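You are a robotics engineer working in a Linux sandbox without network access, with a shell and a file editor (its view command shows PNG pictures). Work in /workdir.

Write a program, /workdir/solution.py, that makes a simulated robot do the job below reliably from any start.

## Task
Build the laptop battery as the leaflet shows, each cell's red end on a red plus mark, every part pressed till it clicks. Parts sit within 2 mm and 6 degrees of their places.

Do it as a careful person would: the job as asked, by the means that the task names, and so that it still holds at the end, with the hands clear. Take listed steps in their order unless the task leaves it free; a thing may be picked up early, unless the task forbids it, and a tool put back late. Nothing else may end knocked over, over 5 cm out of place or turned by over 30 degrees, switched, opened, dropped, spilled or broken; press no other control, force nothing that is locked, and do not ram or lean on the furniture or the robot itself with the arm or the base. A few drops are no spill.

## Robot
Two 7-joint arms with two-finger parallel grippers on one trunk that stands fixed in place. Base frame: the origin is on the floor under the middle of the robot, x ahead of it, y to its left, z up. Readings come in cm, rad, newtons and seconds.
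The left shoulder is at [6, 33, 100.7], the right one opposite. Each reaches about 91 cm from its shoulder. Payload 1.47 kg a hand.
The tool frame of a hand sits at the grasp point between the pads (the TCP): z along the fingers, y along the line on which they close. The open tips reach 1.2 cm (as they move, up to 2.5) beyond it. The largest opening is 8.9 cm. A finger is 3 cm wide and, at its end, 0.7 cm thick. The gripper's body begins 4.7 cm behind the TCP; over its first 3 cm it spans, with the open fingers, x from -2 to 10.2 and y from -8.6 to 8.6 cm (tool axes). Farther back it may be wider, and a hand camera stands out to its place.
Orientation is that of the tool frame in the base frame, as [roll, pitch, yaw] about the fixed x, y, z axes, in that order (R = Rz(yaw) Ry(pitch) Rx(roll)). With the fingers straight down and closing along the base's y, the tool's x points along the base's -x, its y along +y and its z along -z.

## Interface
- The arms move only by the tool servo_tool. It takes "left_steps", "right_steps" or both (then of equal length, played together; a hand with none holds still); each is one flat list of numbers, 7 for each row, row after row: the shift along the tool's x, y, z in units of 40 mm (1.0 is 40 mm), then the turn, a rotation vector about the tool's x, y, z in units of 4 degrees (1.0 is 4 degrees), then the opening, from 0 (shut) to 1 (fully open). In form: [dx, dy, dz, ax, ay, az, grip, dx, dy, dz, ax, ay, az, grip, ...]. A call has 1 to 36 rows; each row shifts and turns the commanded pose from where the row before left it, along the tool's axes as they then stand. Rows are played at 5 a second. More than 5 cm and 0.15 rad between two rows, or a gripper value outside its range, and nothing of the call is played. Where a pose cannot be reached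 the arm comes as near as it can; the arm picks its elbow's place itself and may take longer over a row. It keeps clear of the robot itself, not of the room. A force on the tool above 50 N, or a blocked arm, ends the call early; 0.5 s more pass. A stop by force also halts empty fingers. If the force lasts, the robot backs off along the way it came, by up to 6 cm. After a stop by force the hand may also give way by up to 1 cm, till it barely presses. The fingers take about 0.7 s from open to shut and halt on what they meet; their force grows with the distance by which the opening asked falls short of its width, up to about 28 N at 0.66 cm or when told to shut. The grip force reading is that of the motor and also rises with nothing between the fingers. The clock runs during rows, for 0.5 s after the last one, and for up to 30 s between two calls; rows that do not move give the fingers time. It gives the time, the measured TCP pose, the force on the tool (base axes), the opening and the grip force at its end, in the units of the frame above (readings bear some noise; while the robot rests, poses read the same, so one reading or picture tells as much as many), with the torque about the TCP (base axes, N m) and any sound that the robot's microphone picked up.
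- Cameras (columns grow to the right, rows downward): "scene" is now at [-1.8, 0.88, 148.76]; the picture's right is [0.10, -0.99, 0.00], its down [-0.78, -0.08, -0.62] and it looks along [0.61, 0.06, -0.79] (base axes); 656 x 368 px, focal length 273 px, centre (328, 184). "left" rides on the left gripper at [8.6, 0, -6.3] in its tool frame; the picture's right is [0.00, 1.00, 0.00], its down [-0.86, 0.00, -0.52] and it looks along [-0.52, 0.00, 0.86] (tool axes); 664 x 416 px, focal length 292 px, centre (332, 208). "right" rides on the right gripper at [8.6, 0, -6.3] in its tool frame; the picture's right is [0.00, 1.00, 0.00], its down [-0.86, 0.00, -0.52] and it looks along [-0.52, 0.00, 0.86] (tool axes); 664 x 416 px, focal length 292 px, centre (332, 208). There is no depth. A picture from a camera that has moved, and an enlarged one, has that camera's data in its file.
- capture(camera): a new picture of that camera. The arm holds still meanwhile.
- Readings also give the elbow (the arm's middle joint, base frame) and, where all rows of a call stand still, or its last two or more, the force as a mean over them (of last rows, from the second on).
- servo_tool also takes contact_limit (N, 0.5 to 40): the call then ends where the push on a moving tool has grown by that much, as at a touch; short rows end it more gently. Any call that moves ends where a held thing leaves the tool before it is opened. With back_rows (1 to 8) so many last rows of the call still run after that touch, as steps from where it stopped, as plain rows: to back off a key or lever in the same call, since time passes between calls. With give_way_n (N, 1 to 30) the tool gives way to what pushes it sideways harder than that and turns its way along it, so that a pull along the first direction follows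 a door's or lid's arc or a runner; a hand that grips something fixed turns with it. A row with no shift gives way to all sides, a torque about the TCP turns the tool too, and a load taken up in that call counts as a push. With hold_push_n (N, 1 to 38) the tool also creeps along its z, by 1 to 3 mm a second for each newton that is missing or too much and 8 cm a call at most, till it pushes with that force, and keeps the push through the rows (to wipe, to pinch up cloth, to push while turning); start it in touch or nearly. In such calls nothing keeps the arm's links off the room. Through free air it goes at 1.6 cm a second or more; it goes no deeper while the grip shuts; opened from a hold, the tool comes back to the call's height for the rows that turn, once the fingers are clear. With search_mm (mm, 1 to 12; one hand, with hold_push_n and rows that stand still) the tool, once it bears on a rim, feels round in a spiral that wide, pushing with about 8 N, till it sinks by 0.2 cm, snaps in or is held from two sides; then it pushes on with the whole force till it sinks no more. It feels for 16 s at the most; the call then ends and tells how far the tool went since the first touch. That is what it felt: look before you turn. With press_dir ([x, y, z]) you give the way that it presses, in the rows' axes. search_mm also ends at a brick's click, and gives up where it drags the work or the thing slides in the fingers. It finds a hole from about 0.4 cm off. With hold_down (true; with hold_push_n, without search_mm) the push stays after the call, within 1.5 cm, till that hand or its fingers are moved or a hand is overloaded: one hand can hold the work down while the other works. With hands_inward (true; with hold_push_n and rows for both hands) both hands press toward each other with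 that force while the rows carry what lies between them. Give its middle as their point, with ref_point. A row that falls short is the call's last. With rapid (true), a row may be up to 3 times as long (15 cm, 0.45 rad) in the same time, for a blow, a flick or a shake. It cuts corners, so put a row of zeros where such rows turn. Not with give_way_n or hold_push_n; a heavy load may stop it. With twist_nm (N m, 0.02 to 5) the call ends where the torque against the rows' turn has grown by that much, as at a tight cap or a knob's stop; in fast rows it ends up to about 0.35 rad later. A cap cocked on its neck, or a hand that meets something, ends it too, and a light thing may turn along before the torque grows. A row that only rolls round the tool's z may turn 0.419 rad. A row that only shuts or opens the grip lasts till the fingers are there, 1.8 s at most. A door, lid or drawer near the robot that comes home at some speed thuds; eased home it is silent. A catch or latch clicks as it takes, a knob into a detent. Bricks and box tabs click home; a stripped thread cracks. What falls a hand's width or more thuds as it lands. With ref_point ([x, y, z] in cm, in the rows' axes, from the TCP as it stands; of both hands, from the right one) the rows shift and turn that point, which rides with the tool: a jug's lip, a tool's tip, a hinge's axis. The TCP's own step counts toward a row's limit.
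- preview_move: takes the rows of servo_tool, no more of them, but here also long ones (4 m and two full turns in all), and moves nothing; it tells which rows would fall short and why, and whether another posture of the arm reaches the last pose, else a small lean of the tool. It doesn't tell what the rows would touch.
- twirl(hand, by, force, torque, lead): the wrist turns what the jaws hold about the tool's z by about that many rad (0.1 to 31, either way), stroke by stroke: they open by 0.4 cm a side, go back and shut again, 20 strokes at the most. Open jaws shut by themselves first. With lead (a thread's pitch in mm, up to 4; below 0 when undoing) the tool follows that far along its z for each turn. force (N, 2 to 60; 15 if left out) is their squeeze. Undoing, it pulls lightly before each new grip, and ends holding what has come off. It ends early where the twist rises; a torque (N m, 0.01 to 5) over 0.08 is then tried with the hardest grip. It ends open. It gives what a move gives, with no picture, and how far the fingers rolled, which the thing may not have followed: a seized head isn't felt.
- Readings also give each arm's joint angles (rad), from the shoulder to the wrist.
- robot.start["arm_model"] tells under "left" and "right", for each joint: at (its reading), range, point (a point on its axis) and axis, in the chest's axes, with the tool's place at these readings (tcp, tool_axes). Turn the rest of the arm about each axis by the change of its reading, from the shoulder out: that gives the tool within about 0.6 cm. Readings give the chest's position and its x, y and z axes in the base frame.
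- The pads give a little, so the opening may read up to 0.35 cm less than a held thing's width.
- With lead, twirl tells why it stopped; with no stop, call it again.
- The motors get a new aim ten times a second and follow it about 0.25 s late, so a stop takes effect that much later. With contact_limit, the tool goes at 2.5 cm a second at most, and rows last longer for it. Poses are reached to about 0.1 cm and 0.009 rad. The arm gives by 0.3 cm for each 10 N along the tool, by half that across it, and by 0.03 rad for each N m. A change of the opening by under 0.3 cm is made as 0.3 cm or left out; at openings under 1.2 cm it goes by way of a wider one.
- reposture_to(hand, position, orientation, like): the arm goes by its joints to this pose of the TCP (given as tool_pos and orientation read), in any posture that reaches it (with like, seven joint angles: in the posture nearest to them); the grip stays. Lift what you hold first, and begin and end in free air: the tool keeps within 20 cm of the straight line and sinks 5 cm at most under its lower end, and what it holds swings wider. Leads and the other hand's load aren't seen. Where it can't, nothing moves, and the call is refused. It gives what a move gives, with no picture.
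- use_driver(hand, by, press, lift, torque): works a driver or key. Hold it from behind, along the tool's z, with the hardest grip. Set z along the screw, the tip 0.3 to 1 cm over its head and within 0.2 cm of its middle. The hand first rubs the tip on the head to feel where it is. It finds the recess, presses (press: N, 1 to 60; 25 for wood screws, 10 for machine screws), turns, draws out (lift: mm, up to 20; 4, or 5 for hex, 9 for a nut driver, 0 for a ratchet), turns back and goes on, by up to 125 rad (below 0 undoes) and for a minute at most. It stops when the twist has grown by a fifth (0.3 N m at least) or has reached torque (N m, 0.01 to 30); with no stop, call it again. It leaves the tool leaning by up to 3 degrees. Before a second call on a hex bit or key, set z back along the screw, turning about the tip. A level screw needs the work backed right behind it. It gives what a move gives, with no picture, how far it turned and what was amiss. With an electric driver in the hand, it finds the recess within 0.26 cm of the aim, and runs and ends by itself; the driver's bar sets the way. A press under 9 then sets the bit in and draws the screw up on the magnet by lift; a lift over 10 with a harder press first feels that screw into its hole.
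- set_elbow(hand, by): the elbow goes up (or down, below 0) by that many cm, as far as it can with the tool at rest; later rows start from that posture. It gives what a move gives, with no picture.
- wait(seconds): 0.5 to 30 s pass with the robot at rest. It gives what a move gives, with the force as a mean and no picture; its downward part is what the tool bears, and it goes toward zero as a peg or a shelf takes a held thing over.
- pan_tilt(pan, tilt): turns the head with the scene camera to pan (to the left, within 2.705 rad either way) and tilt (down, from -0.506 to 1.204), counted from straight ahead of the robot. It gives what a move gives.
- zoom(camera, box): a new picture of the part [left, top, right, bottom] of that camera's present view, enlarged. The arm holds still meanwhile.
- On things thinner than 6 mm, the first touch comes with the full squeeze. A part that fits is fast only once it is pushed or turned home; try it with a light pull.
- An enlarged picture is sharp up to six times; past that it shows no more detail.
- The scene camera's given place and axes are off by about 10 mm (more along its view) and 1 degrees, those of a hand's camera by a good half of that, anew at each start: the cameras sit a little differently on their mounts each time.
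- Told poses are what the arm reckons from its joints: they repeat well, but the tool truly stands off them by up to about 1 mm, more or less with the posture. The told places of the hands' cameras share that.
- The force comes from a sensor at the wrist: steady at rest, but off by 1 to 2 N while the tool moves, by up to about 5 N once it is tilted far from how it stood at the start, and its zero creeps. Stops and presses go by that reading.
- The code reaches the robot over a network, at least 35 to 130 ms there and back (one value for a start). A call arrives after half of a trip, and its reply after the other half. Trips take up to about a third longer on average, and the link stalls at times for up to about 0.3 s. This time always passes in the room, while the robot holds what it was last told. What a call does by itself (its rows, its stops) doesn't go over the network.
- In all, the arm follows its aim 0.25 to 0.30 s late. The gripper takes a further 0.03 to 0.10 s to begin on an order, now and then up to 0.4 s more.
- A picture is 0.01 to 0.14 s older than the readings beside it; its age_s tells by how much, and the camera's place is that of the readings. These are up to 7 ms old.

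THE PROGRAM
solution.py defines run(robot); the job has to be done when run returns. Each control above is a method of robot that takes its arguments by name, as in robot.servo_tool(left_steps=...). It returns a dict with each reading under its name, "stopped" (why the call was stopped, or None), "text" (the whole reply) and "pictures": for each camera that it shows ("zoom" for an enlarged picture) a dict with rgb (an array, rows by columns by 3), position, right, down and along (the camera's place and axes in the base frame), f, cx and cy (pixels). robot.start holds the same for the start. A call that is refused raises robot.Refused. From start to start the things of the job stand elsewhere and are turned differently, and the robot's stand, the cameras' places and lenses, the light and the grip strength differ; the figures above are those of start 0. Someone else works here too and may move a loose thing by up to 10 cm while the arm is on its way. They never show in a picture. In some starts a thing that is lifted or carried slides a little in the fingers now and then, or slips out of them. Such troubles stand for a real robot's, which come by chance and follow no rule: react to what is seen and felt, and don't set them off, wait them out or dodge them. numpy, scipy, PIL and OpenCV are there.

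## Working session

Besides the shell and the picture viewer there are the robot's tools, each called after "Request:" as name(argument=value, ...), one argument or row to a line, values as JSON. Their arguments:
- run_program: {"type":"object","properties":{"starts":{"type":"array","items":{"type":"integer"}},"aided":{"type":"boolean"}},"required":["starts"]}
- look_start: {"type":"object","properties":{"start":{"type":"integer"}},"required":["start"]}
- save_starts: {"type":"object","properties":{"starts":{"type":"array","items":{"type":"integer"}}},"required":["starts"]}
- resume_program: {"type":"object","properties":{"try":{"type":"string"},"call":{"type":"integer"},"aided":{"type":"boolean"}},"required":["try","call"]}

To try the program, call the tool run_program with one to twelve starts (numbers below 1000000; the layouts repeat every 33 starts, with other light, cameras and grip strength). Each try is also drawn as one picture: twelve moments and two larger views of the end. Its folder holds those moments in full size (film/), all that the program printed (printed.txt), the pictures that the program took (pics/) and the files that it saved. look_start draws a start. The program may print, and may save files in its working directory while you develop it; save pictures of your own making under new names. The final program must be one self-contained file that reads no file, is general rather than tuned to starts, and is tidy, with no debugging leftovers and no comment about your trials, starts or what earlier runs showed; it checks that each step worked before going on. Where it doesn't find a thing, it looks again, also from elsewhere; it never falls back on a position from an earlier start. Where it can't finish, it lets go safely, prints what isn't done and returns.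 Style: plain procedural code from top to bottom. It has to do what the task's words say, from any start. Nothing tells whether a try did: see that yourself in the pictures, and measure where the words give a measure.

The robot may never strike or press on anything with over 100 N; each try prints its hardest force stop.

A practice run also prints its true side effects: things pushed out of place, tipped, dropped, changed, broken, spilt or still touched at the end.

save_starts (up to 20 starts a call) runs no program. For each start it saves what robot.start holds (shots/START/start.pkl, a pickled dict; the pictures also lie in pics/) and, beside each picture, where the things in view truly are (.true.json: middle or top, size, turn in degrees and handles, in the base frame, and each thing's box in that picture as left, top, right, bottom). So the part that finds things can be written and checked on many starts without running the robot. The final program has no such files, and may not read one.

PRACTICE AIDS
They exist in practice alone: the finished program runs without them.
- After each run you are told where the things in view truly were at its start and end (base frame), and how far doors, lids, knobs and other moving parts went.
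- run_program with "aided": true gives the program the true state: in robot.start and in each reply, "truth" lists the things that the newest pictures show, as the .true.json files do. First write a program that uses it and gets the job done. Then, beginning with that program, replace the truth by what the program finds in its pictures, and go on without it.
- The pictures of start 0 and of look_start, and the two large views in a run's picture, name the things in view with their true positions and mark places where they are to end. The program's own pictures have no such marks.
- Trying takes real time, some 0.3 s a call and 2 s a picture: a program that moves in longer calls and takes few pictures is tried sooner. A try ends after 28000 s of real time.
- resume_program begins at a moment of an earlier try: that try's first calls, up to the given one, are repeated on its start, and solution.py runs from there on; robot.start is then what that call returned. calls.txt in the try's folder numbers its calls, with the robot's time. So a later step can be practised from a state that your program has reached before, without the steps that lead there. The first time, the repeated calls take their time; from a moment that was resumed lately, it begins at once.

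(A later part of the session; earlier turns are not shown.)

```bash
cd /workdir && cat mk.sh && wc -l src/*.py && cat src/j_act.py
```

```text
#!/bin/sh
# mk.sh [dev [RESUME [STOP [SPARE]]]]
cd /workdir/src
cat a_head.py b_arm.py c_cam.py d_travel.py e_cal.py f_see.py g_map.py h_look.py i_plan.py j_act.py > ../solution.py
if [ -n "$1" ]; then cat z_dev.py >> ../solution.py; echo "RESUME, STOP, SPARE, DROP, SEED = ${2:-None}, ${3:-99}, ${4:-5}, ${5:-0}, ${6:-0}" >> ../solution.py; fi
python3 -m py_compile ../solution.py && wc -l ../solution.py
  139 src/a_head.py
  138 src/b_arm.py
   86 src/c_cam.py
   53 src/collect.py
  107 src/d_travel.py
  145 src/e_cal.py
  144 src/f_see.py
  167 src/g_map.py
  164 src/h_look.py
  180 src/i_plan.py
  297 src/j_act.py
  130 src/z_dev.py
   36 src/z_exp.py
 1786 total
# ---------------------------------------------------------------- handling a part

def holding(hand, kind, width):
    """Whether the fingers stand as wide as the part; a board may have turned on edge between them."""
    return (0.5 if kind == "board" else width - 0.45) < now[hand + "_opening"] < width + 0.45


def ease_off(robot, hand):
    """Takes the push off what the hand bears on."""
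    sunk = read_tool(hand)[2, 3] - aim[hand][2, 3]
    if sunk > 0.12:
        servo(robot, hand, raised(aim[hand], sunk))


def let_go(robot, hand, opening, rise):
    set_jaws(robot, hand, min(opening, FULL_OPENING))
    servo(robot, hand, backed_off(aim[hand], rise), step=0.8)


def pick(robot, hand, part, tool, opening, width, level):
    """Takes the part and lifts its underside to the level; tells whether it is in the hand."""
    kind = part["kind"]
    take_over(robot, hand)
    set_jaws(robot, hand, opening)
    if not travel(robot, hand, backed_off(tool, APPROACH)):
        world["missed"].append(tool)
        return False
    view = picture_of(robot, hand, kind, part["pose"], 1.5)
    frame, share = fit_part(kind, part["pose"], [view], (1, 1, 0.03, 0.7, 0.7, 15), axes=world["bench"])
    if share < 0.45 or np.linalg.norm(frame[:3, 3] - part["pose"][:3, 3]) > 0.6:
        return False
    tool = frame @ inverse(part["pose"]) @ tool
    servo(robot, hand, backed_off(tool, APPROACH - 1))
    servo(robot, hand, tool, step=0.3, contact_limit=5)
    if np.linalg.norm(read_tool(hand)[:3, 3] - tool[:3, 3]) < 0.3:
        set_jaws(robot, hand, 0.0)
    if jaws[hand] > 0 or not holding(hand, kind, width):
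        world["missed"].append(tool)
        let_go(robot, hand, opening, APPROACH)
        return False
    forget(part)
    clicks.clear()
    servo(robot, hand, raised(aim[hand], max(level - bottom(kind, frame), 2.0)), step=0.6)
    return True


def fit_held(kind, view, held, width):
    """The held part's pose in the view, and how well it fits.  One view tells little about
    distance, so a slide in the fingers is believed only on clear evidence."""
    slack = (0.4, 0.15, 0.25, 5.0 if kind == "lid" else 0.7, 3.0, 1.5)
    pad = pose((0, 0, tip_reach(width) - 0.3))
    fits = []
    for x, z, pitch in grid((0, -0.6, 0.6), (0, 0.4), (0, -12, 12)):
        slid = pad @ pose((x, 0, z)) @ turned("y", pitch) @ inverse(pad) @ held
        frame, share = fit_part(kind, view["tool"] @ slid, [view], slack, swell=0.05, axes=view["tool"])
        fits.append((share - 0.13 * np.hypot(x, z) - 0.012 * abs(pitch), frame, share))
    return max(fits, key=lambda fit: fit[0])[1:]


def measure_held(robot, hand, kind, held, width):
    """The part's pose relative to the commanded tool as a picture shows it, or None if it is gone."""
    if not holding(hand, kind, width):
        return None
    view = picture_of(robot, hand, kind, aim[hand] @ held, 1.2)
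    frame, share = fit_held(kind, view, held, width)
    commanded = pose(aim[hand][:3, 3], view["tool"][:3, :3])
    return inverse(commanded) @ frame if share > 0.45 and holding(hand, kind, width) else None


def set_down(robot, hand, kind, held, width):
    """Lays the held part on a free spot, or where the hand is if no such spot can be reached."""
    cargo = cargo_points(kind, held)
    for tool in itertools.islice(resting_places(hand, kind, held, width), 12):
        if travel(robot, hand, raised(tool, HOVER + 0.5), cargo) or not holding(hand, kind, width):
            break
    if holding(hand, kind, width):
        height = bottom(kind, aim[hand] @ held) - world["bench"][2, 3]
        feel(robot, hand, raised(aim[hand], -height - 1.2))
        world["laid"].append(read_tool(hand) @ held)
        world["loose"].append({"kind": kind, "pose": world["laid"][-1]})
    let_go(robot, hand, now[hand + "_opening"] + 0.8, APPROACH)


def force_on(hand):
    return np.array(now[hand + "_contact_force"])


def press(robot, hand, at_rest, newtons, lowest):
    """Pushes down from a touch, yielding sideways, until a click, that force or that height."""
    for _ in range(30):
        push = force_on(hand) - at_rest
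        if clicks or push[2] > newtons or read_tool(hand)[2, 3] < lowest:
            return
        servo(robot, hand, pose((*np.clip(0.012 * push[:2], -0.06, 0.06), -0.12)) @ aim[hand])


def over_seat(hand, goal):
    return read_tool(hand)[2, 3] - goal[2, 3]


def press_home(robot, kind, seat):
    """Presses on the part with shut fingers, unless it lies too high to be in its seat.
    Tells whether it was pressed."""
    top = RIDGE_MIDDLE[2] + RIDGE_HALF[2] if kind == "lid" else HALF[kind][2]
    for lean, hand in itertools.product((0, 12, -12), hands_in_turn()):
        tips = tray[hand] @ pose(seat) @ pose((0, 0, top + 0.7 * abs(np.sin(np.radians(lean)))))
        goals = [tips @ tool_turn(yaw, roll=lean) @ pose((0, 0, -tip_reach(0))) for yaw in (0, 180)]
        for goal in sorted(goals, key=lambda goal: -goal[:3, 0] @ aim[hand][:3, 0]):
            if not within_reach(hand, goal):
                continue
            take_over(robot, hand)
            set_jaws(robot, hand, 0.0)
            if go_over(robot, hand, raised(goal, 2.5)):
                at_rest = force_on(hand)
                high = feel(robot, hand, raised(goal, PROUD[kind] + 0.4), step=0.2)
                low = not high and feel(robot, hand, raised(goal, -0.5), step=0.06)
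                low = low and over_seat(hand, goal) < PROUD[kind] + 0.28
                if low:
                    press(robot, hand, at_rest, HARDEST_PRESS, goal[2, 3] - 1.0)
                servo(robot, hand, raised(goal, HOVER), step=0.8)
                return low
    return False


def go_over(robot, hand, goal, cargo=np.zeros((0, 3))):
    """Makes a small correction in a straight line and a long move by the joints."""
    change = goal - aim[hand]
    if np.linalg.norm(change[:3, 3]) < 2.5 and np.linalg.norm(change[:3, :3]) < 0.4:
        return servo(robot, hand, goal)
    return travel(robot, hand, goal, cargo)


def lower_into(robot, hand, kind, goal, width):
    """Lowers the held part into its seat and lets go; tells whether it went in.
    Where it comes to rest on a rim, it is eased down, or else tried a little to each side."""
    at_rest = force_on(hand)
    along, across = tray[hand][:3, :2].T
    # The block goes down a little ahead of its stop rib and is then slid back to it.
    ahead, axes = (0.25 * along, [across]) if kind == "block" else (0 * along, [across, along])
    for offset in [0 * along] + [side * by * axis for by in (0.09, 0.18, 0.27) for axis in axes for side in (1, -1)]:
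        spot = pose(ahead + offset) @ goal
        servo(robot, hand, raised(spot, PROUD[kind] + 1.5))
        touched = feel(robot, hand, raised(spot, -0.5))
        if not touched or not holding(hand, kind, width) or over_seat(hand, goal) > 1.6:
            break
        if over_seat(hand, goal) > PROUD[kind] + 0.25:
            press(robot, hand, at_rest, 9, goal[2, 3] + PROUD[kind] + 0.1)
        if over_seat(hand, goal) < PROUD[kind] + 0.3:
            ease_off(robot, hand)
            if kind == "block":
                feel(robot, hand, pose((0, 0, 0.15) - ahead) @ aim[hand], step=0.06)
                # Opened between the contact plates, the fingers would wedge there and lift the tray.
                servo(robot, hand, raised(aim[hand], 0.2))
            let_go(robot, hand, width + 0.6, HOVER)
            return True
        servo(robot, hand, raised(spot, over_seat(hand, goal) + 0.4))
    servo(robot, hand, raised(goal, HOVER))
    return False


def insert(robot, hand, kind, seat, held, width):
    """Brings the held part into its seat.  Gives "in", "set down" where it has to be taken
    another way, or "amiss" where it was lost or something was in its way."""
    target = tray[hand] @ pose(seat)
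    measured, hindered = False, False
    for _ in range(5):
        goals = [goal for goal in seating_poses(kind, target, held, 0.3) if within_reach(hand, goal)]
        goals.sort(key=lambda goal: -goal[:3, 0] @ aim[hand][:3, 0])
        cargo = cargo_points(kind, held)
        goal = next((goal for goal in goals if go_over(robot, hand, raised(goal, HOVER), cargo)), None)
        if goal is None or not holding(hand, kind, width):
            hindered = hindered or bool(goals)
            break
        if measured:
            if lower_into(robot, hand, kind, goal, width):
                return "in"
            measured, hindered = False, True
        else:
            seen = measure_held(robot, hand, kind, held, width)
            if seen is None:
                break
            held, measured = seen, True
    if not holding(hand, kind, width):
        return "amiss"
    set_down(robot, hand, kind, held, width)
    return "amiss" if hindered else "set down"


# ---------------------------------------------------------------- the steps of the leaflet

def lies_in(kind, frame, target, proud):
    """Whether the part lies level in its seat, no higher over it than proud."""
    local = inverse(target) @ frame
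    turn = angle(local[:3, 0], (1, 0, 0))
    turn = min(turn, 180 - turn) if kind == "foot" else turn
    upright = kind == "cell" or angle(local[:3, 2], (0, 0, 1)) < 8
    return np.linalg.norm(local[:2, 3]) < 0.35 and abs(local[2, 3]) < proud + 0.35 and turn < 6 and upright


def sits_in_seat(robot, kind, seat):
    """Looks from two or more sides whether the part sits in its seat."""
    for hand in hands_in_turn():
        target = tray[hand] @ pose(seat)
        along, views = heading(target[:3, 0]), []
        take_over(robot, hand)
        set_jaws(robot, hand, FULL_OPENING)
        for sides, pitch in (((90, -90), CAMERA_PITCH), ((-90, 90), 5), ((0, 180), 5), ((180, 0), 5)):
            if look_from(robot, hand, target[:3, 3], 22, along + np.array(sides), pitch):
                views.append(picture_of(robot, hand, kind, target, 2.5))
            if len(views) > 1:
                frame, share = fit_part(kind, target, views, (1, 1, 1, 0.1 if kind == "cell" else 3, 3, 10), 0.4)
                if share > 0.53 and lies_in(kind, frame, target, 0.1):
                    return True
    return False


def choose_part(kind, seat, spurned):
    """The loose part of this kind to take next, and the hand to look at it with."""
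    place = apply(world["bench"], seat)

    def effort(choice):
        part, hand = choice
        middle = part["pose"][:3, 3]
        local = apply(inverse(world["bench"]), middle)
        on_tray = np.all(np.abs(local[:2]) < np.array(HALF["tray"][:2]) + HALF[kind][0])
        off_board = local[2] < 0.3
        far = max(span(hand, middle), span(hand, place)) > 71
        tries = sum(np.linalg.norm(middle - spot) < 2 for spot in spurned)
        return span(hand, middle) + 0.1 * span(hand, place) + 10 * far + 30 * (off_board + tries) - 50 * on_tray

    return min(((part, hand) for part in world["loose"] if part["kind"] == kind for hand in HANDS),
               key=effort, default=(None, None))


def install(robot, kind, seat):
    """Puts one part of this kind into the seat; tells whether it clicked home there."""
    spurned, surveys, pressed = [], 0, False
    clicks.clear()
    world["laid"].clear()
    for _ in range(18):
        part, hand = choose_part(kind, seat, spurned)
        found = part and examine(robot, hand, part)
        if not found:
            spurned += [part["pose"][:3, 3]] if part else []
            survey(robot, wide=surveys % 2 == 1)
            surveys += 1
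            continue
        placed = lies_in(kind, found["pose"], tray[hand] @ pose(seat), PROUD[kind])
        if placed and (clicks or not pressed):
            forget(found)
            outcome = "in"
        else:
            if placed and kind == "foot":
                # A foot that lies in its seat and does not click lies on its back.
                found["pose"] = found["pose"] @ turned("x", 180)
            plan = plan_grasp(found, seat)
            if plan is None:
                spurned.append(found["pose"][:3, 3])
                continue
            hand, tool, opening, width, held = plan
            if not pick(robot, hand, found, tool, opening, width, bottom(kind, world["bench"] @ pose(seat)) + HOVER):
                continue
            outcome, pressed = insert(robot, hand, kind, seat, held, width), False
        if outcome == "in":
            world["seated"].append({"kind": kind, "pose": world["bench"] @ pose(seat)})
            pressed = bool(clicks) or press_home(robot, kind, seat)
            if clicks and sits_in_seat(robot, kind, seat):
                return True
            world["loose"].append(world["seated"].pop())
        elif outcome == "amiss":
            survey(robot)
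    return False


def stand_clear(robot):
    """Lays down whatever a hand still holds and draws both arms back."""
    for hand in HANDS:
        try:
            if jaws[hand] == 0 and now[hand + "_opening"] > 0.5:
                servo(robot, hand, raised(aim[hand], -20), step=0.5, contact_limit=3.5)
                let_go(robot, hand, now[hand + "_opening"] + 0.6, APPROACH)
            park(robot, hand)
        except (RuntimeError, robot.Refused) as trouble:
            print("Stopped:", trouble)


def run(robot):
    steps = list(STEPS)
    try:
        prepare(robot)
        survey(robot)
        while steps and install(robot, *steps[0]):
            steps.pop(0)
    except (RuntimeError, robot.Refused) as trouble:
        print("Stopped:", trouble)
    stand_clear(robot)
    print("Not done: " + ", ".join(kind for kind, _ in steps) if steps else "The battery is built.")
```

```bash
cd /workdir && cat src/z_dev.py && cat /tmp/ed.py && ls runs | tail -30
```

```text
import pickle, time, traceback
_run = run
def run(robot):
    G = globals(); views = []; R2 = lambda v, n=2: np.round(np.asarray(v, float), n).tolist()
    t0 = time.time()
    if robot.start['clock'] < 1: G['RESUME'] = None
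    if isinstance(RESUME, list):
        import glob
        when = lambda r: float(open(min(glob.glob('/workdir/runs/%s*/calls.txt' % r[0]), key=len)).read().split('\n')[r[2] - 1].split()[1])
        G['RESUME'] = min(RESUME, key=lambda r: abs(when(r) - robot.start['clock'])); G['STOP'] = RESUME[1] + STOP
        print('resume', RESUME, when(RESUME), robot.start['clock'])
    out = open('say.txt', 'w', buffering=1)
    def say(*a): print('[%4.0f]' % now.get('clock', 0), *a, file=out)
    def wrap(name, after):
        f = G[name]
        def w(*a, **k):
            r = f(*a, **k); after(r, *a, **k); return r
        G[name] = w
    def tr(kind, frame):
        c = apply(frame, (0, 0, .45 * (kind == 'lid')))
        T = [t for t in now.get('truth') or [] if t['name'].split()[-1] == kind and 'work' not in t['name']]
        if not T: return ''
        t = min(T, key=lambda t: np.linalg.norm(t['centre'] - c))
        return 'ERR %s yaw %.0f tilt %s/%.0f' % (R2(c - t['centre']), (heading(frame[:3, 0]) - t['yaw'] + 90) % 180 - 90, t['tilt'], angle(frame[:3, 2], (0, 0, 1)))
    last = {'fit': (np.eye(4), 0)}
    def ph(v, robot, hand, points=None):
        if 'bench' in world:
            v['n'] = len(views)
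            views.append({**v, 'rgb': cv2.imencode('.png', np.round(v['rgb'] * white[hand]).astype(np.uint8))[1], 'free': None, 'opening': now[hand + '_opening'], 'truth': now.get('truth'), 'by': traceback.extract_stack()[-3].name + '/' + traceback.extract_stack()[-4].name, 'clock': now['clock'], 'aim': aim[hand]})
    wrap('photograph', ph)
    def fp(r, kind, guess, vs, slack, reach=0.6, swell=0, axes=None):
        last['fit'] = r; last.setdefault('all', []).append(r[1])
        if 'n' in vs[-1] and r[1] > views[vs[-1]['n']].get('share', -1): views[vs[-1]['n']].update(kind=kind, guess=guess, fit=r[0], share=r[1])
    wrap('fit_part', fp)
    wrap('prepare', lambda r, robot: say('prepared', {h: R2(tray[h][:3, 3]) for h in HANDS}))
    wrap('survey', lambda r, robot, wide=False: say('SURVEY', wide, ''.join(p['kind'][:2] + ' ' for p in world['loose'])))
    wrap('examine', lambda r, robot, hand, part: say('examine', hand, part['kind'], R2((r or part)['pose'][:3, 3], 1), 'v%d' % len(views), 'FAILED' if r is None else tr(r['kind'], r['pose']), 'sh %.2f' % last['fit'][1]))
    wrap('plan_grasp', lambda r, part, seat: say(' plan', 'NO PLAN' if r is None else '%s w%.1f gap%.1f lean%.0f roll%.0f tip%s' % (r[0], r[3], (r[2] - r[3]) / 2, angle(-r[1][:3, 2], (0, 0, 1)), np.degrees(np.arcsin(r[1][2, 1])), R2(apply(inverse(r[4]), (0, 0, tip_reach(r[3])))))))
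    wrap('pick', lambda r, robot, hand, part, *a: say(' pick', 'ok' if r else 'FAILED', 'sh %.2f' % last['fit'][1], 'shift', R2(last['fit'][0][:3, 3] - part['pose'][:3, 3]), 'open', now[hand + '_opening'], now.get('stopped')))
    def mh(r, robot, hand, kind, held, width):
        if r is None: return say(' held NONE', now[hand + '_opening'], 'v%d' % (len(views) - 1), R2(last['all'][-9:]))
        d = inverse(held) @ r; views[-1].update(held=held, width=width)
        say(' held v%d' % (len(views) - 1), R2(d[:3, 3]), R2(Rotation.from_matrix(d[:3, :3]).as_rotvec(degrees=True), 1), 'sh %.2f/%.2f' % (last['all'][-18], max(last['all'][-18:])), tr(kind, pose(aim[hand][:3, 3], views[-1]['tool'][:3, :3]) @ r), 'off', R2(views[-1]['tool'][:3, 3] - aim[hand][:3, 3]))
    wrap('measure_held', mh)
    def fe(r, robot, hand, goal, step=0):
        if 'bench' in world and (r or step == 0): say('  feel', r, 'over seat', R2(read_tool(hand)[:3, 3] - goal[:3, 3] - (0, 0, .5)), R2(force_on(hand), 1))
    wrap('feel', fe)
    forces = []
    wrap('force_on', lambda r, hand: forces.append(r))
    wrap('press', lambda r, robot, hand, rest, n, low: say('  press' if n > 20 else '  EASE to %.2f' % (read_tool(hand)[2, 3] - low), 'clicked' if clicks else 'SILENT' if n > 20 else '', [R2(f - rest, 0) for f in forces[-3:]]))
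    wrap('insert', lambda r, robot, hand, kind, seat, *a: say(' insert', r.upper() if r != 'in' else r))
    def si(r, robot, kind, seat):
        hand = world['hand']
        d = inverse(tray[hand] @ pose(seat)) @ last['fit'][0]
        say(' check v%d' % (len(views) - 1), r, R2(d[:3, 3]), R2(Rotation.from_matrix(d[:3, :3]).as_rotvec(degrees=True), 1), 'sh %.2f' % last['fit'][1], tr(kind, last['fit'][0]))
    wrap('sits_in_seat', si)
    def tk(r, reply):
        if reply.get('stopped') and 'as much as was asked' not in reply['stopped'] and 'sank and bears' not in reply['stopped']: say('   STOPPED', reply['stopped'][:150])
        if reply.get('heard') and reply['heard'] != 'snap': say('   HEARD', reply['heard'])
    wrap('take_readings', tk)
    rp = G['reposture']
    def reposture(robot, hand, goal, joints):
        before = np.array(now[hand + '_joint angles']); caller = traceback.extract_stack()[-2].name
        r = rp(robot, hand, goal, joints); off = np.abs(now[hand + '_joint angles'] - joints).max()
        if caller == 'glide' or off > 0.3: say('   repost', caller, r, 'before %.2f after %.2f' % (np.abs(before - joints).max(), off))
        return r
    G['reposture'] = reposture
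    calls = [RESUME[2] if RESUME else 0]
    spent = {}
    class Counted:
        def __getattr__(self, name):
            f = getattr(robot, name)
            if name == 'start' and RESUME:
                import glob, json
                return {'pictures': {h: {**json.load(open(min(glob.glob('/workdir/runs/%s*/pics/000_%s.json' % (RESUME[0], h)), key=len))), 'rgb': np.zeros((416, 664, 3))} for h in HANDS}}
            if name in ('start', 'Refused'): return f
            def c(*a, **k):
                calls[0] += 1; t = time.time()
                try: return f(*a, **k)
                except robot.Refused as e: say('   REFUSED', name, str(e)[:300]); raise
                finally: spent[name] = spent.get(name, np.zeros(2)) + (1, time.time() - t)
            return c
    inst = G['install']; state = ('tray', 'lens', 'mount', 'white', 'arms', 'world', 'aim', 'jaws')
    def install(robot, kind, seat):
        n = len(world['seated'])
        if n >= STOP: return False
        if RESUME and any(np.allclose(apply(world['bench'], seat), p['pose'][:3, 3]) for p in world['seated']): return True
        pickle.dump({k: G[k] for k in state}, open('snap%d.pkl' % n, 'wb'))
        say('== step', n, kind, 'call', calls[0])
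        return inst(robot, kind, seat)
    G['install'] = install
    ins = G['insert']; count = [0]
    def insert(*a):
        count[0] += 1
        if count[0] > len(world['seated']) + SPARE: raise RuntimeError('too many inserts')
        return ins(*a)
    G['insert'] = insert
    rng = np.random.default_rng(int(abs(robot.start['left_tool_pos'][0] * 1000)) + SEED)
    go = G['go_over']; drops = []
    def go_over(robot, hand, goal, cargo=np.zeros((0, 3))):
        if len(cargo) and np.linalg.norm(goal[:3, 3] - aim[hand][:3, 3]) > 3 and rng.random() < DROP and drops.count(len(world['seated'])) < 1:
            drops.append(len(world['seated']))
            part = rng.choice([0.1, 0.3, 0.45, 0.6, 0.7, 0.8, 0.9, 0.96])
            js = np.array(now[hand + '_joint angles']); je = posture(hand, goal)
            mid = forward(hand, js + part * (je - js))[0]
            ok = part == 0 or travel(robot, hand, mid, cargo)
            w = now[hand + '_opening']
            set_jaws(robot, hand, w + 0.8); servo(robot, hand, raised(aim[hand], 3)); set_jaws(robot, hand, 0.0)
            say('   TESTDROP', part, ok, R2(apply(inverse(world['bench']), apply(mid, (0, 0, 2.5))), 1))
            return False
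        return go(robot, hand, goal, cargo)
    G['go_over'] = go_over
    if RESUME:
        import glob
        d = pickle.load(open(min(glob.glob('/workdir/runs/%s*/snap%d.pkl' % RESUME[:2]), key=len), 'rb'))
        for k in state: G[k].update(d[k])
        world.setdefault('laid', [])
        count[0] = len(world['seated'])
        take_readings(robot.start)
        for h in HANDS:
            if np.linalg.norm(aim[h] - read_tool(h)) > 0.5: aim[h], jaws[h] = read_tool(h), now[h + '_opening']
        def first(robot, wide=False): G['survey'] = sv
        G['prepare'], sv, G['survey'] = lambda robot: None, G['survey'], first
    try:
        _run(Counted())
    finally:
        say('real %.0f s, cpu %.0f' % (time.time() - t0, time.process_time()), {k: R2(v, 0) for k, v in spent.items()})
        pickle.dump(dict(views=views, tray=tray, lens=lens, mount=mount, white=white, arms=arms, world=world), open('log.pkl', 'wb'))
def sub(f,a,b):
    s=open('/workdir/src/'+f).read(); assert s.count(a)==1,(f,a,s.count(a)); open('/workdir/src/'+f,'w').write(s.replace(a,b))
def func(f,name,new):
    import re
    s=open('/workdir/src/'+f).read()
    m=re.search(r'^def %s\(.*?(?=^def |^# ---|\Z)'%name,s,re.S|re.M); assert m,(f,name)
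    tail='\n\n\n' if new and m.end()<len(s) else '\n' if new else ''
    open('/workdir/src/'+f,'w').write(s[:m.start()]+new.strip('\n')+tail+s[m.end():])
041_start69
042_start75
043_start67
044_start75
045_start100
045_start101
045_start102
045_start78
045_start79
045_start80
045_start81
045_start82
045_start83
045_start84
045_start85
045_start99
046_start84
047_start82
048_start103
048_start104
048_start105
048_start106
048_start107
048_start108
048_start109
048_start110
048_start111
048_start112
048_start113
048_start114
```

```bash
cd /workdir && cat src/a_head.py src/b_arm.py
```

```text
"""Builds the laptop battery in the leaflet's order: control board, contact block,
far row of cells, near row of cells, lid, two feet.

Both hand cameras are first calibrated on the tray's plus marks.  Each part is then found,
measured from several sides, taken, measured again in the hand, lowered into its seat, pressed
till it clicks and looked at there.  A part that has moved or fallen is looked for again.

Lengths are in cm and poses are 4x4 matrices.  A part's x runs along its length to its
marked end (plug, fins, red cap, triangle) and its z is up.  The tray's frame lies on the
work board under the tray's middle, with x toward the contact block.
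"""
import itertools

import cv2
import numpy as np
from scipy.linalg import block_diag
from scipy.ndimage import correlate1d, gaussian_filter1d, minimum_filter1d
from scipy.optimize import least_squares
from scipy.spatial.transform import Rotation

HANDS = ("left", "right")
FULL_OPENING = 8.88
CAMERA_PITCH = 31.2
ROUGH_BENCH_HEIGHT = 75.0

# The kit, as half sizes.
HALF = {"board": (6.45, 0.8, 0.4), "block": (1.4, 0.8, 0.8), "cell": (3.25, 0.9, 0.9),
        "lid": (11.3, 3.4, 0.65), "foot": (1.2, 0.8, 0.55),
        "tray": (11.3, 3.4, 0.6), "riser": (5.0, 0.45, 0.35)}
RIDGE_HALF, RIDGE_MIDDLE = (5.5, 1.0, 0.45), (0, 0, 1.1)
SHIELD_HALF, SHIELD_MIDDLE, PLATE_LEVEL = (2.0, 0.8, 0.335), (0, 0, 0.065), -0.335
TRAY_FLOOR = 0.3
PLUS_MARKS = np.array([(x + 2.37, y + 0.07, TRAY_FLOOR) for y in (2.1, -2.1) for x in (-6.9, 0.0, 6.9)])

# The middles of the seated parts in the tray's frame, in the leaflet's order.
SEATS = {"board": [(-1.4, 0.0, 0.7)], "block": [(10.5, 0.0, 1.1)],
         "cell": [(x, y, 1.25) for y in (2.1, -2.1) for x in (-6.9, 0.0, 6.9)],
         "lid": [(0.0, 0.0, 1.85)], "foot": [(-8.6, 0.0, 3.05), (8.6, 0.0, 3.05)]}
STEPS = [(kind, seat) for kind in SEATS for seat in SEATS[kind]]

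# Where the fingers may be on a part that goes into its seat: lowest corner, least and most x.
SEAT_GRIP = {"board": (-0.25, 1.4, 1.4), "block": (0.35, -0.5, 0.5), "cell": (-0.32, -1.0, 0.2),
             "lid": (0.8, -4.0, 4.0), "foot": (-0.1, -0.5, 0.5)}
# Where the long parts are taken: middle, half sizes, and the axes along which the fingers may close.
GRIPS = {"lid": [(RIDGE_MIDDLE, RIDGE_HALF, "y")],
         "board": [((0, 0, 0), (3.0, 0.8, 0.4), "y"), (SHIELD_MIDDLE, SHIELD_HALF, "x")]}
# The sine of the sideways tilt from which the board counts as tipped.
TIPPED = 0.25
# How high over its seat a part rests before it is pressed.
PROUD = {"board": 0.12, "block": 0.12, "cell": 0.57, "lid": 0.12, "foot": 0.12}
HOVER, APPROACH = 3.0, 5.0
HARDEST_PRESS = 36.0
# What it adds to a grasp's cost if the part has to be set down and taken anew.
RELAY_COST = 3.0

# The work board and what is fixed on it, in the tray's frame: x from, x to, y from, y to, top.
WORK_BOARD = (-35.0, 35.0, -18.5, 14.5, 0.0)
RISER, RISER_MIDDLE = (-7.0, 3.0, -9.95, -9.05, 0.7), (-2.0, -9.5, 0.35)
STUDS = [(x - 0.3, x + 0.3, y - 0.2, y + 0.2, 0.4)
         for x in (-22.9, -18.1, 18.1, 22.9) for y in (-7.0, -5.1, -1.5, 0.4, 4.0, 5.9)]
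TRAY_WALLS = [(-11.3, 11.3, 3.1, 3.4, 1.2), (-11.3, 11.3, -3.4, -3.1, 1.2), (-11.3, -11.0, -3.4, 3.4, 1.2)]
TRAY_HOLDERS = [(x - 1.2, x + 1.2, y - 1.0, y + 1.0, 1.0) for x in (-10.8, 10.8) for y in (-3.1, 3.1)]
TRAY_POSTS = [(x - 0.3, x + 0.3, y - 0.15, y + 0.15, 1.2)
              for x in (-9.3, -4.55, -2.4, 2.4, 4.55, 9.3) for y in (-1, 1)]
TRAY_PLATES = [(x - 0.2, x + 0.2, y - 0.6, y + 0.6, 1.6)
               for x in (-10.4, -3.45, 3.45, 10.4) for y in (-2.1, 2.1)]
FITTINGS = [WORK_BOARD, RISER, *STUDS, (-11.3, 11.3, -3.4, 3.4, TRAY_FLOOR),
            *TRAY_WALLS, *TRAY_HOLDERS, *TRAY_POSTS, *TRAY_PLATES]
TABLE_LEVEL = -0.8
LEAFLET_SLOPE, LEAFLET_HEIGHT = 1.8, 25.0
# The stretch of the bench that is mapped, and the size of the map's cells.
BENCH, MAP_CELL = (-48.0, 48.0, -22.0, 38.0), 0.1

now = {}        # the newest readings
clicks = []     # the clicks heard from the part in work
arms = {}       # kinematic model of each arm
aim = {}        # commanded tool pose of each hand
jaws = {}       # commanded opening of each hand
mount = {}      # told camera pose in each tool frame
lens = {}       # true camera pose in each told camera frame
white = {}      # colour of the work board in each camera
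tray = {}       # tray pose as each hand reckons it
world = {}      # bench frame, leaflet, hand at work, loose and seated parts, missed grasps, laid poses


# ---------------------------------------------------------------- poses

def pose(position=(0, 0, 0), turn=None):
    result = np.eye(4)
    result[:3, 3] = position
    if turn is not None:
        result[:3, :3] = turn
    return result


def turned(axes, degrees):
    """A pure turn about the named axes, each taken as the turns before it left them."""
    return pose(turn=Rotation.from_euler(axes.upper(), degrees, degrees=True).as_matrix())


def nudge(six):
    """The pose made of a shift and a rotation vector."""
    return pose(six[:3], Rotation.from_rotvec(six[3:]).as_matrix())


def inverse(frame):
    return np.linalg.inv(frame)


def apply(frame, points):
    return np.asarray(points, float) @ frame[:3, :3].T + frame[:3, 3]


def raised(frame, by):
    return pose((0, 0, by)) @ frame


def heading(vector):
    return np.degrees(np.arctan2(vector[1], vector[0]))


def angle(a, b):
    return np.degrees(np.arccos(np.clip(np.dot(a, b), -1, 1)))


def tool_turn(yaw, pitch=0.0, roll=0.0):
    """Fingers down with the camera's side toward yaw; a positive pitch lifts that side."""
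    return turned("zxy", [yaw, 180 + roll, pitch])


def grid(*axes):
    """Every combination of the given values, one to a row."""
    return np.array(list(itertools.product(*axes)), float)


def corners(half):
    return grid((-1, 1), (-1, 1), (-1, 1)) * half


# ---------------------------------------------------------------- arm kinematics

def load_arms(start):
    """Puts each arm's joint axes into the base frame."""
    chest = pose(start["chest position"], np.array(start["chest axes"]).T)
    for hand in HANDS:
        model = start["arm_model"][hand]
        axes = np.array(model["axis"]) @ chest[:3, :3].T
        arms[hand] = {"at": np.array(model["at"]), "range": np.array(model["range"]),
                      "point": apply(chest, model["point"]),
                      "axis": axes / np.linalg.norm(axes, axis=1, keepdims=True),
                      "tool": chest @ pose(model["tcp"], np.array(model["tool_axes"]).T)}


def forward(hand, joints):
    """The tool's pose and the Jacobian (turns weighted as 30 cm a radian)."""
    arm = arms[hand]
    turns = Rotation.from_rotvec(arm["axis"] * (joints - arm["at"])[:, None]).as_matrix()
    chain, points, axes = np.eye(4), [], []
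    for turn, point, axis in zip(turns, arm["point"], arm["axis"]):
        points.append(apply(chain, point))
        axes.append(chain[:3, :3] @ axis)
        chain = chain @ pose(point - turn @ point, turn)
    tool, axes = chain @ arm["tool"], np.array(axes)
    return tool, np.vstack([np.cross(axes, tool[:3, 3] - points).T, 30 * axes.T])


def posture(hand, goal):
    """Joint angles with the elbow up and room to every limit, or None."""
    arm = arms[hand]
    wrist = apply(goal, (0, 0, -24.7)) - arm["point"][0]
    if not 22 < np.linalg.norm(wrist) < 73:
        return None
    swing = np.arctan2(wrist[1], wrist[0]) * np.sign(arm["axis"][0][2])
    moving = [0, 1, 3, 4, 5, 6]
    for upper_arm_roll in (0.0, -0.4, 0.4):
        joints = np.array([swing, 0.5, upper_arm_roll, 1.6, 0.0, 1.1, 0.0])
        tool, jacobian = forward(hand, joints)
        joints[6] = np.arctan2(np.cross(tool[:3, 0], goal[:3, 0]) @ jacobian[3:, 6] / 30,
                               tool[:3, 0] @ goal[:3, 0])
        for _ in range(25):
            tool, jacobian = forward(hand, joints)
            twist = Rotation.from_matrix(goal[:3, :3] @ tool[:3, :3].T).as_rotvec()
            error = np.r_[goal[:3, 3] - tool[:3, 3], 30 * twist]
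            if np.linalg.norm(error) < 0.02:
                break
            jacobian = jacobian[:, moving]
            step = np.linalg.solve(jacobian.T @ jacobian + 0.5 * np.eye(6), jacobian.T @ error)
            joints[moving] += step * min(1.0, 0.4 / np.abs(step).max())
        else:
            return None
        joints[6] = (joints[6] + np.pi) % (2 * np.pi) - np.pi
        if joints[3] < 0.68:
            return None
        low, high = arm["range"].T
        if np.all((joints > low + 0.15) & (joints < high - 0.15)) and joints[5] > 0.2:
            return joints
    return None


# ---------------------------------------------------------------- moving

def take_readings(reply):
    """Keeps the reply's readings, and notes a part clicking home or popping out again."""
    now.update(reply)
    heard = str(reply.get("heard"))
    if "snap" in heard or "click" in heard:
        clicks.append(reply["clock"])
    if "pop" in heard:
        clicks.clear()
    return reply


def read_tool(hand):
    turn = Rotation.from_euler("xyz", now[hand + "_orientation"]).as_matrix()
    return pose(now[hand + "_tool_pos"], turn)


def servo(robot, hand, goal, step=1.5, **options):
    """Moves in a straight line from the commanded pose; tells whether it got there."""
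    start = aim[hand]
    shift = goal[:3, 3] - start[:3, 3]
    twist = Rotation.from_matrix(start[:3, :3].T @ goal[:3, :3]).as_rotvec()
    count = int(np.clip(np.ceil(max(np.linalg.norm(shift) / step, np.linalg.norm(twist) / 0.07)), 1, 36))
    rows = []
    for row in range(count):
        axes = (start @ nudge(np.r_[0, 0, 0, twist * row / count]))[:3, :3]
        rows += [*(axes.T @ shift / count / 4), *(np.degrees(twist) / count / 4), jaws[hand] / FULL_OPENING]
    reply = take_readings(robot.servo_tool(**{hand + "_steps": [float(v) for v in rows]}, **options))
    if not reply["stopped"]:
        aim[hand] = goal
        return True
    reached = read_tool(hand)
    part = np.clip((reached[:3, 3] - start[:3, 3]) @ shift / max(shift @ shift, 1e-9), 0, 1)
    aim[hand] = pose(part * shift) @ start @ nudge(np.r_[0, 0, 0, twist * part])
    if np.linalg.norm(aim[hand][:3, 3] - reached[:3, 3]) > 0.3:
        aim[hand] = reached
    return False


def feel(robot, hand, goal, step=0.15):
    """Moves slowly toward the goal; tells whether it touched something on the way."""
    return not servo(robot, hand, goal, step=step, contact_limit=3.5)


def set_jaws(robot, hand, opening):
    jaws[hand] = opening
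    servo(robot, hand, aim[hand])


def reposture(robot, hand, goal, joints):
    """Moves by the joints; tells whether it got there."""
    angles = Rotation.from_matrix(goal[:3, :3]).as_euler("xyz")
    try:
        reply = take_readings(robot.reposture_to(hand=hand, position=goal[:3, 3].tolist(),
                                                 orientation=angles.tolist(), like=joints.tolist()))
    except robot.Refused:
        return False
    aim[hand] = read_tool(hand) if reply["stopped"] else goal
    return not reply["stopped"]


def way_through(stops, step):
    """Postures on the way through these, with no joint turning more than the step between two."""
    return np.vstack([np.linspace(a, b, int(np.abs(a - b).max() / step) + 2)[1:]
                      for a, b in zip(stops, stops[1:])])


def glide(robot, hand, stops):
    """Moves slowly along the way that the joints would take, setting the elbow right where it strays."""
    for joints in way_through(stops, 0.4):
        tool = forward(hand, joints)[0]
        if not servo(robot, hand, tool):
            return False
        strayed = np.abs(now[hand + "_joint angles"] - joints).max() > 0.25
        if strayed and not reposture(robot, hand, tool, joints):
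            return False
    return True
```

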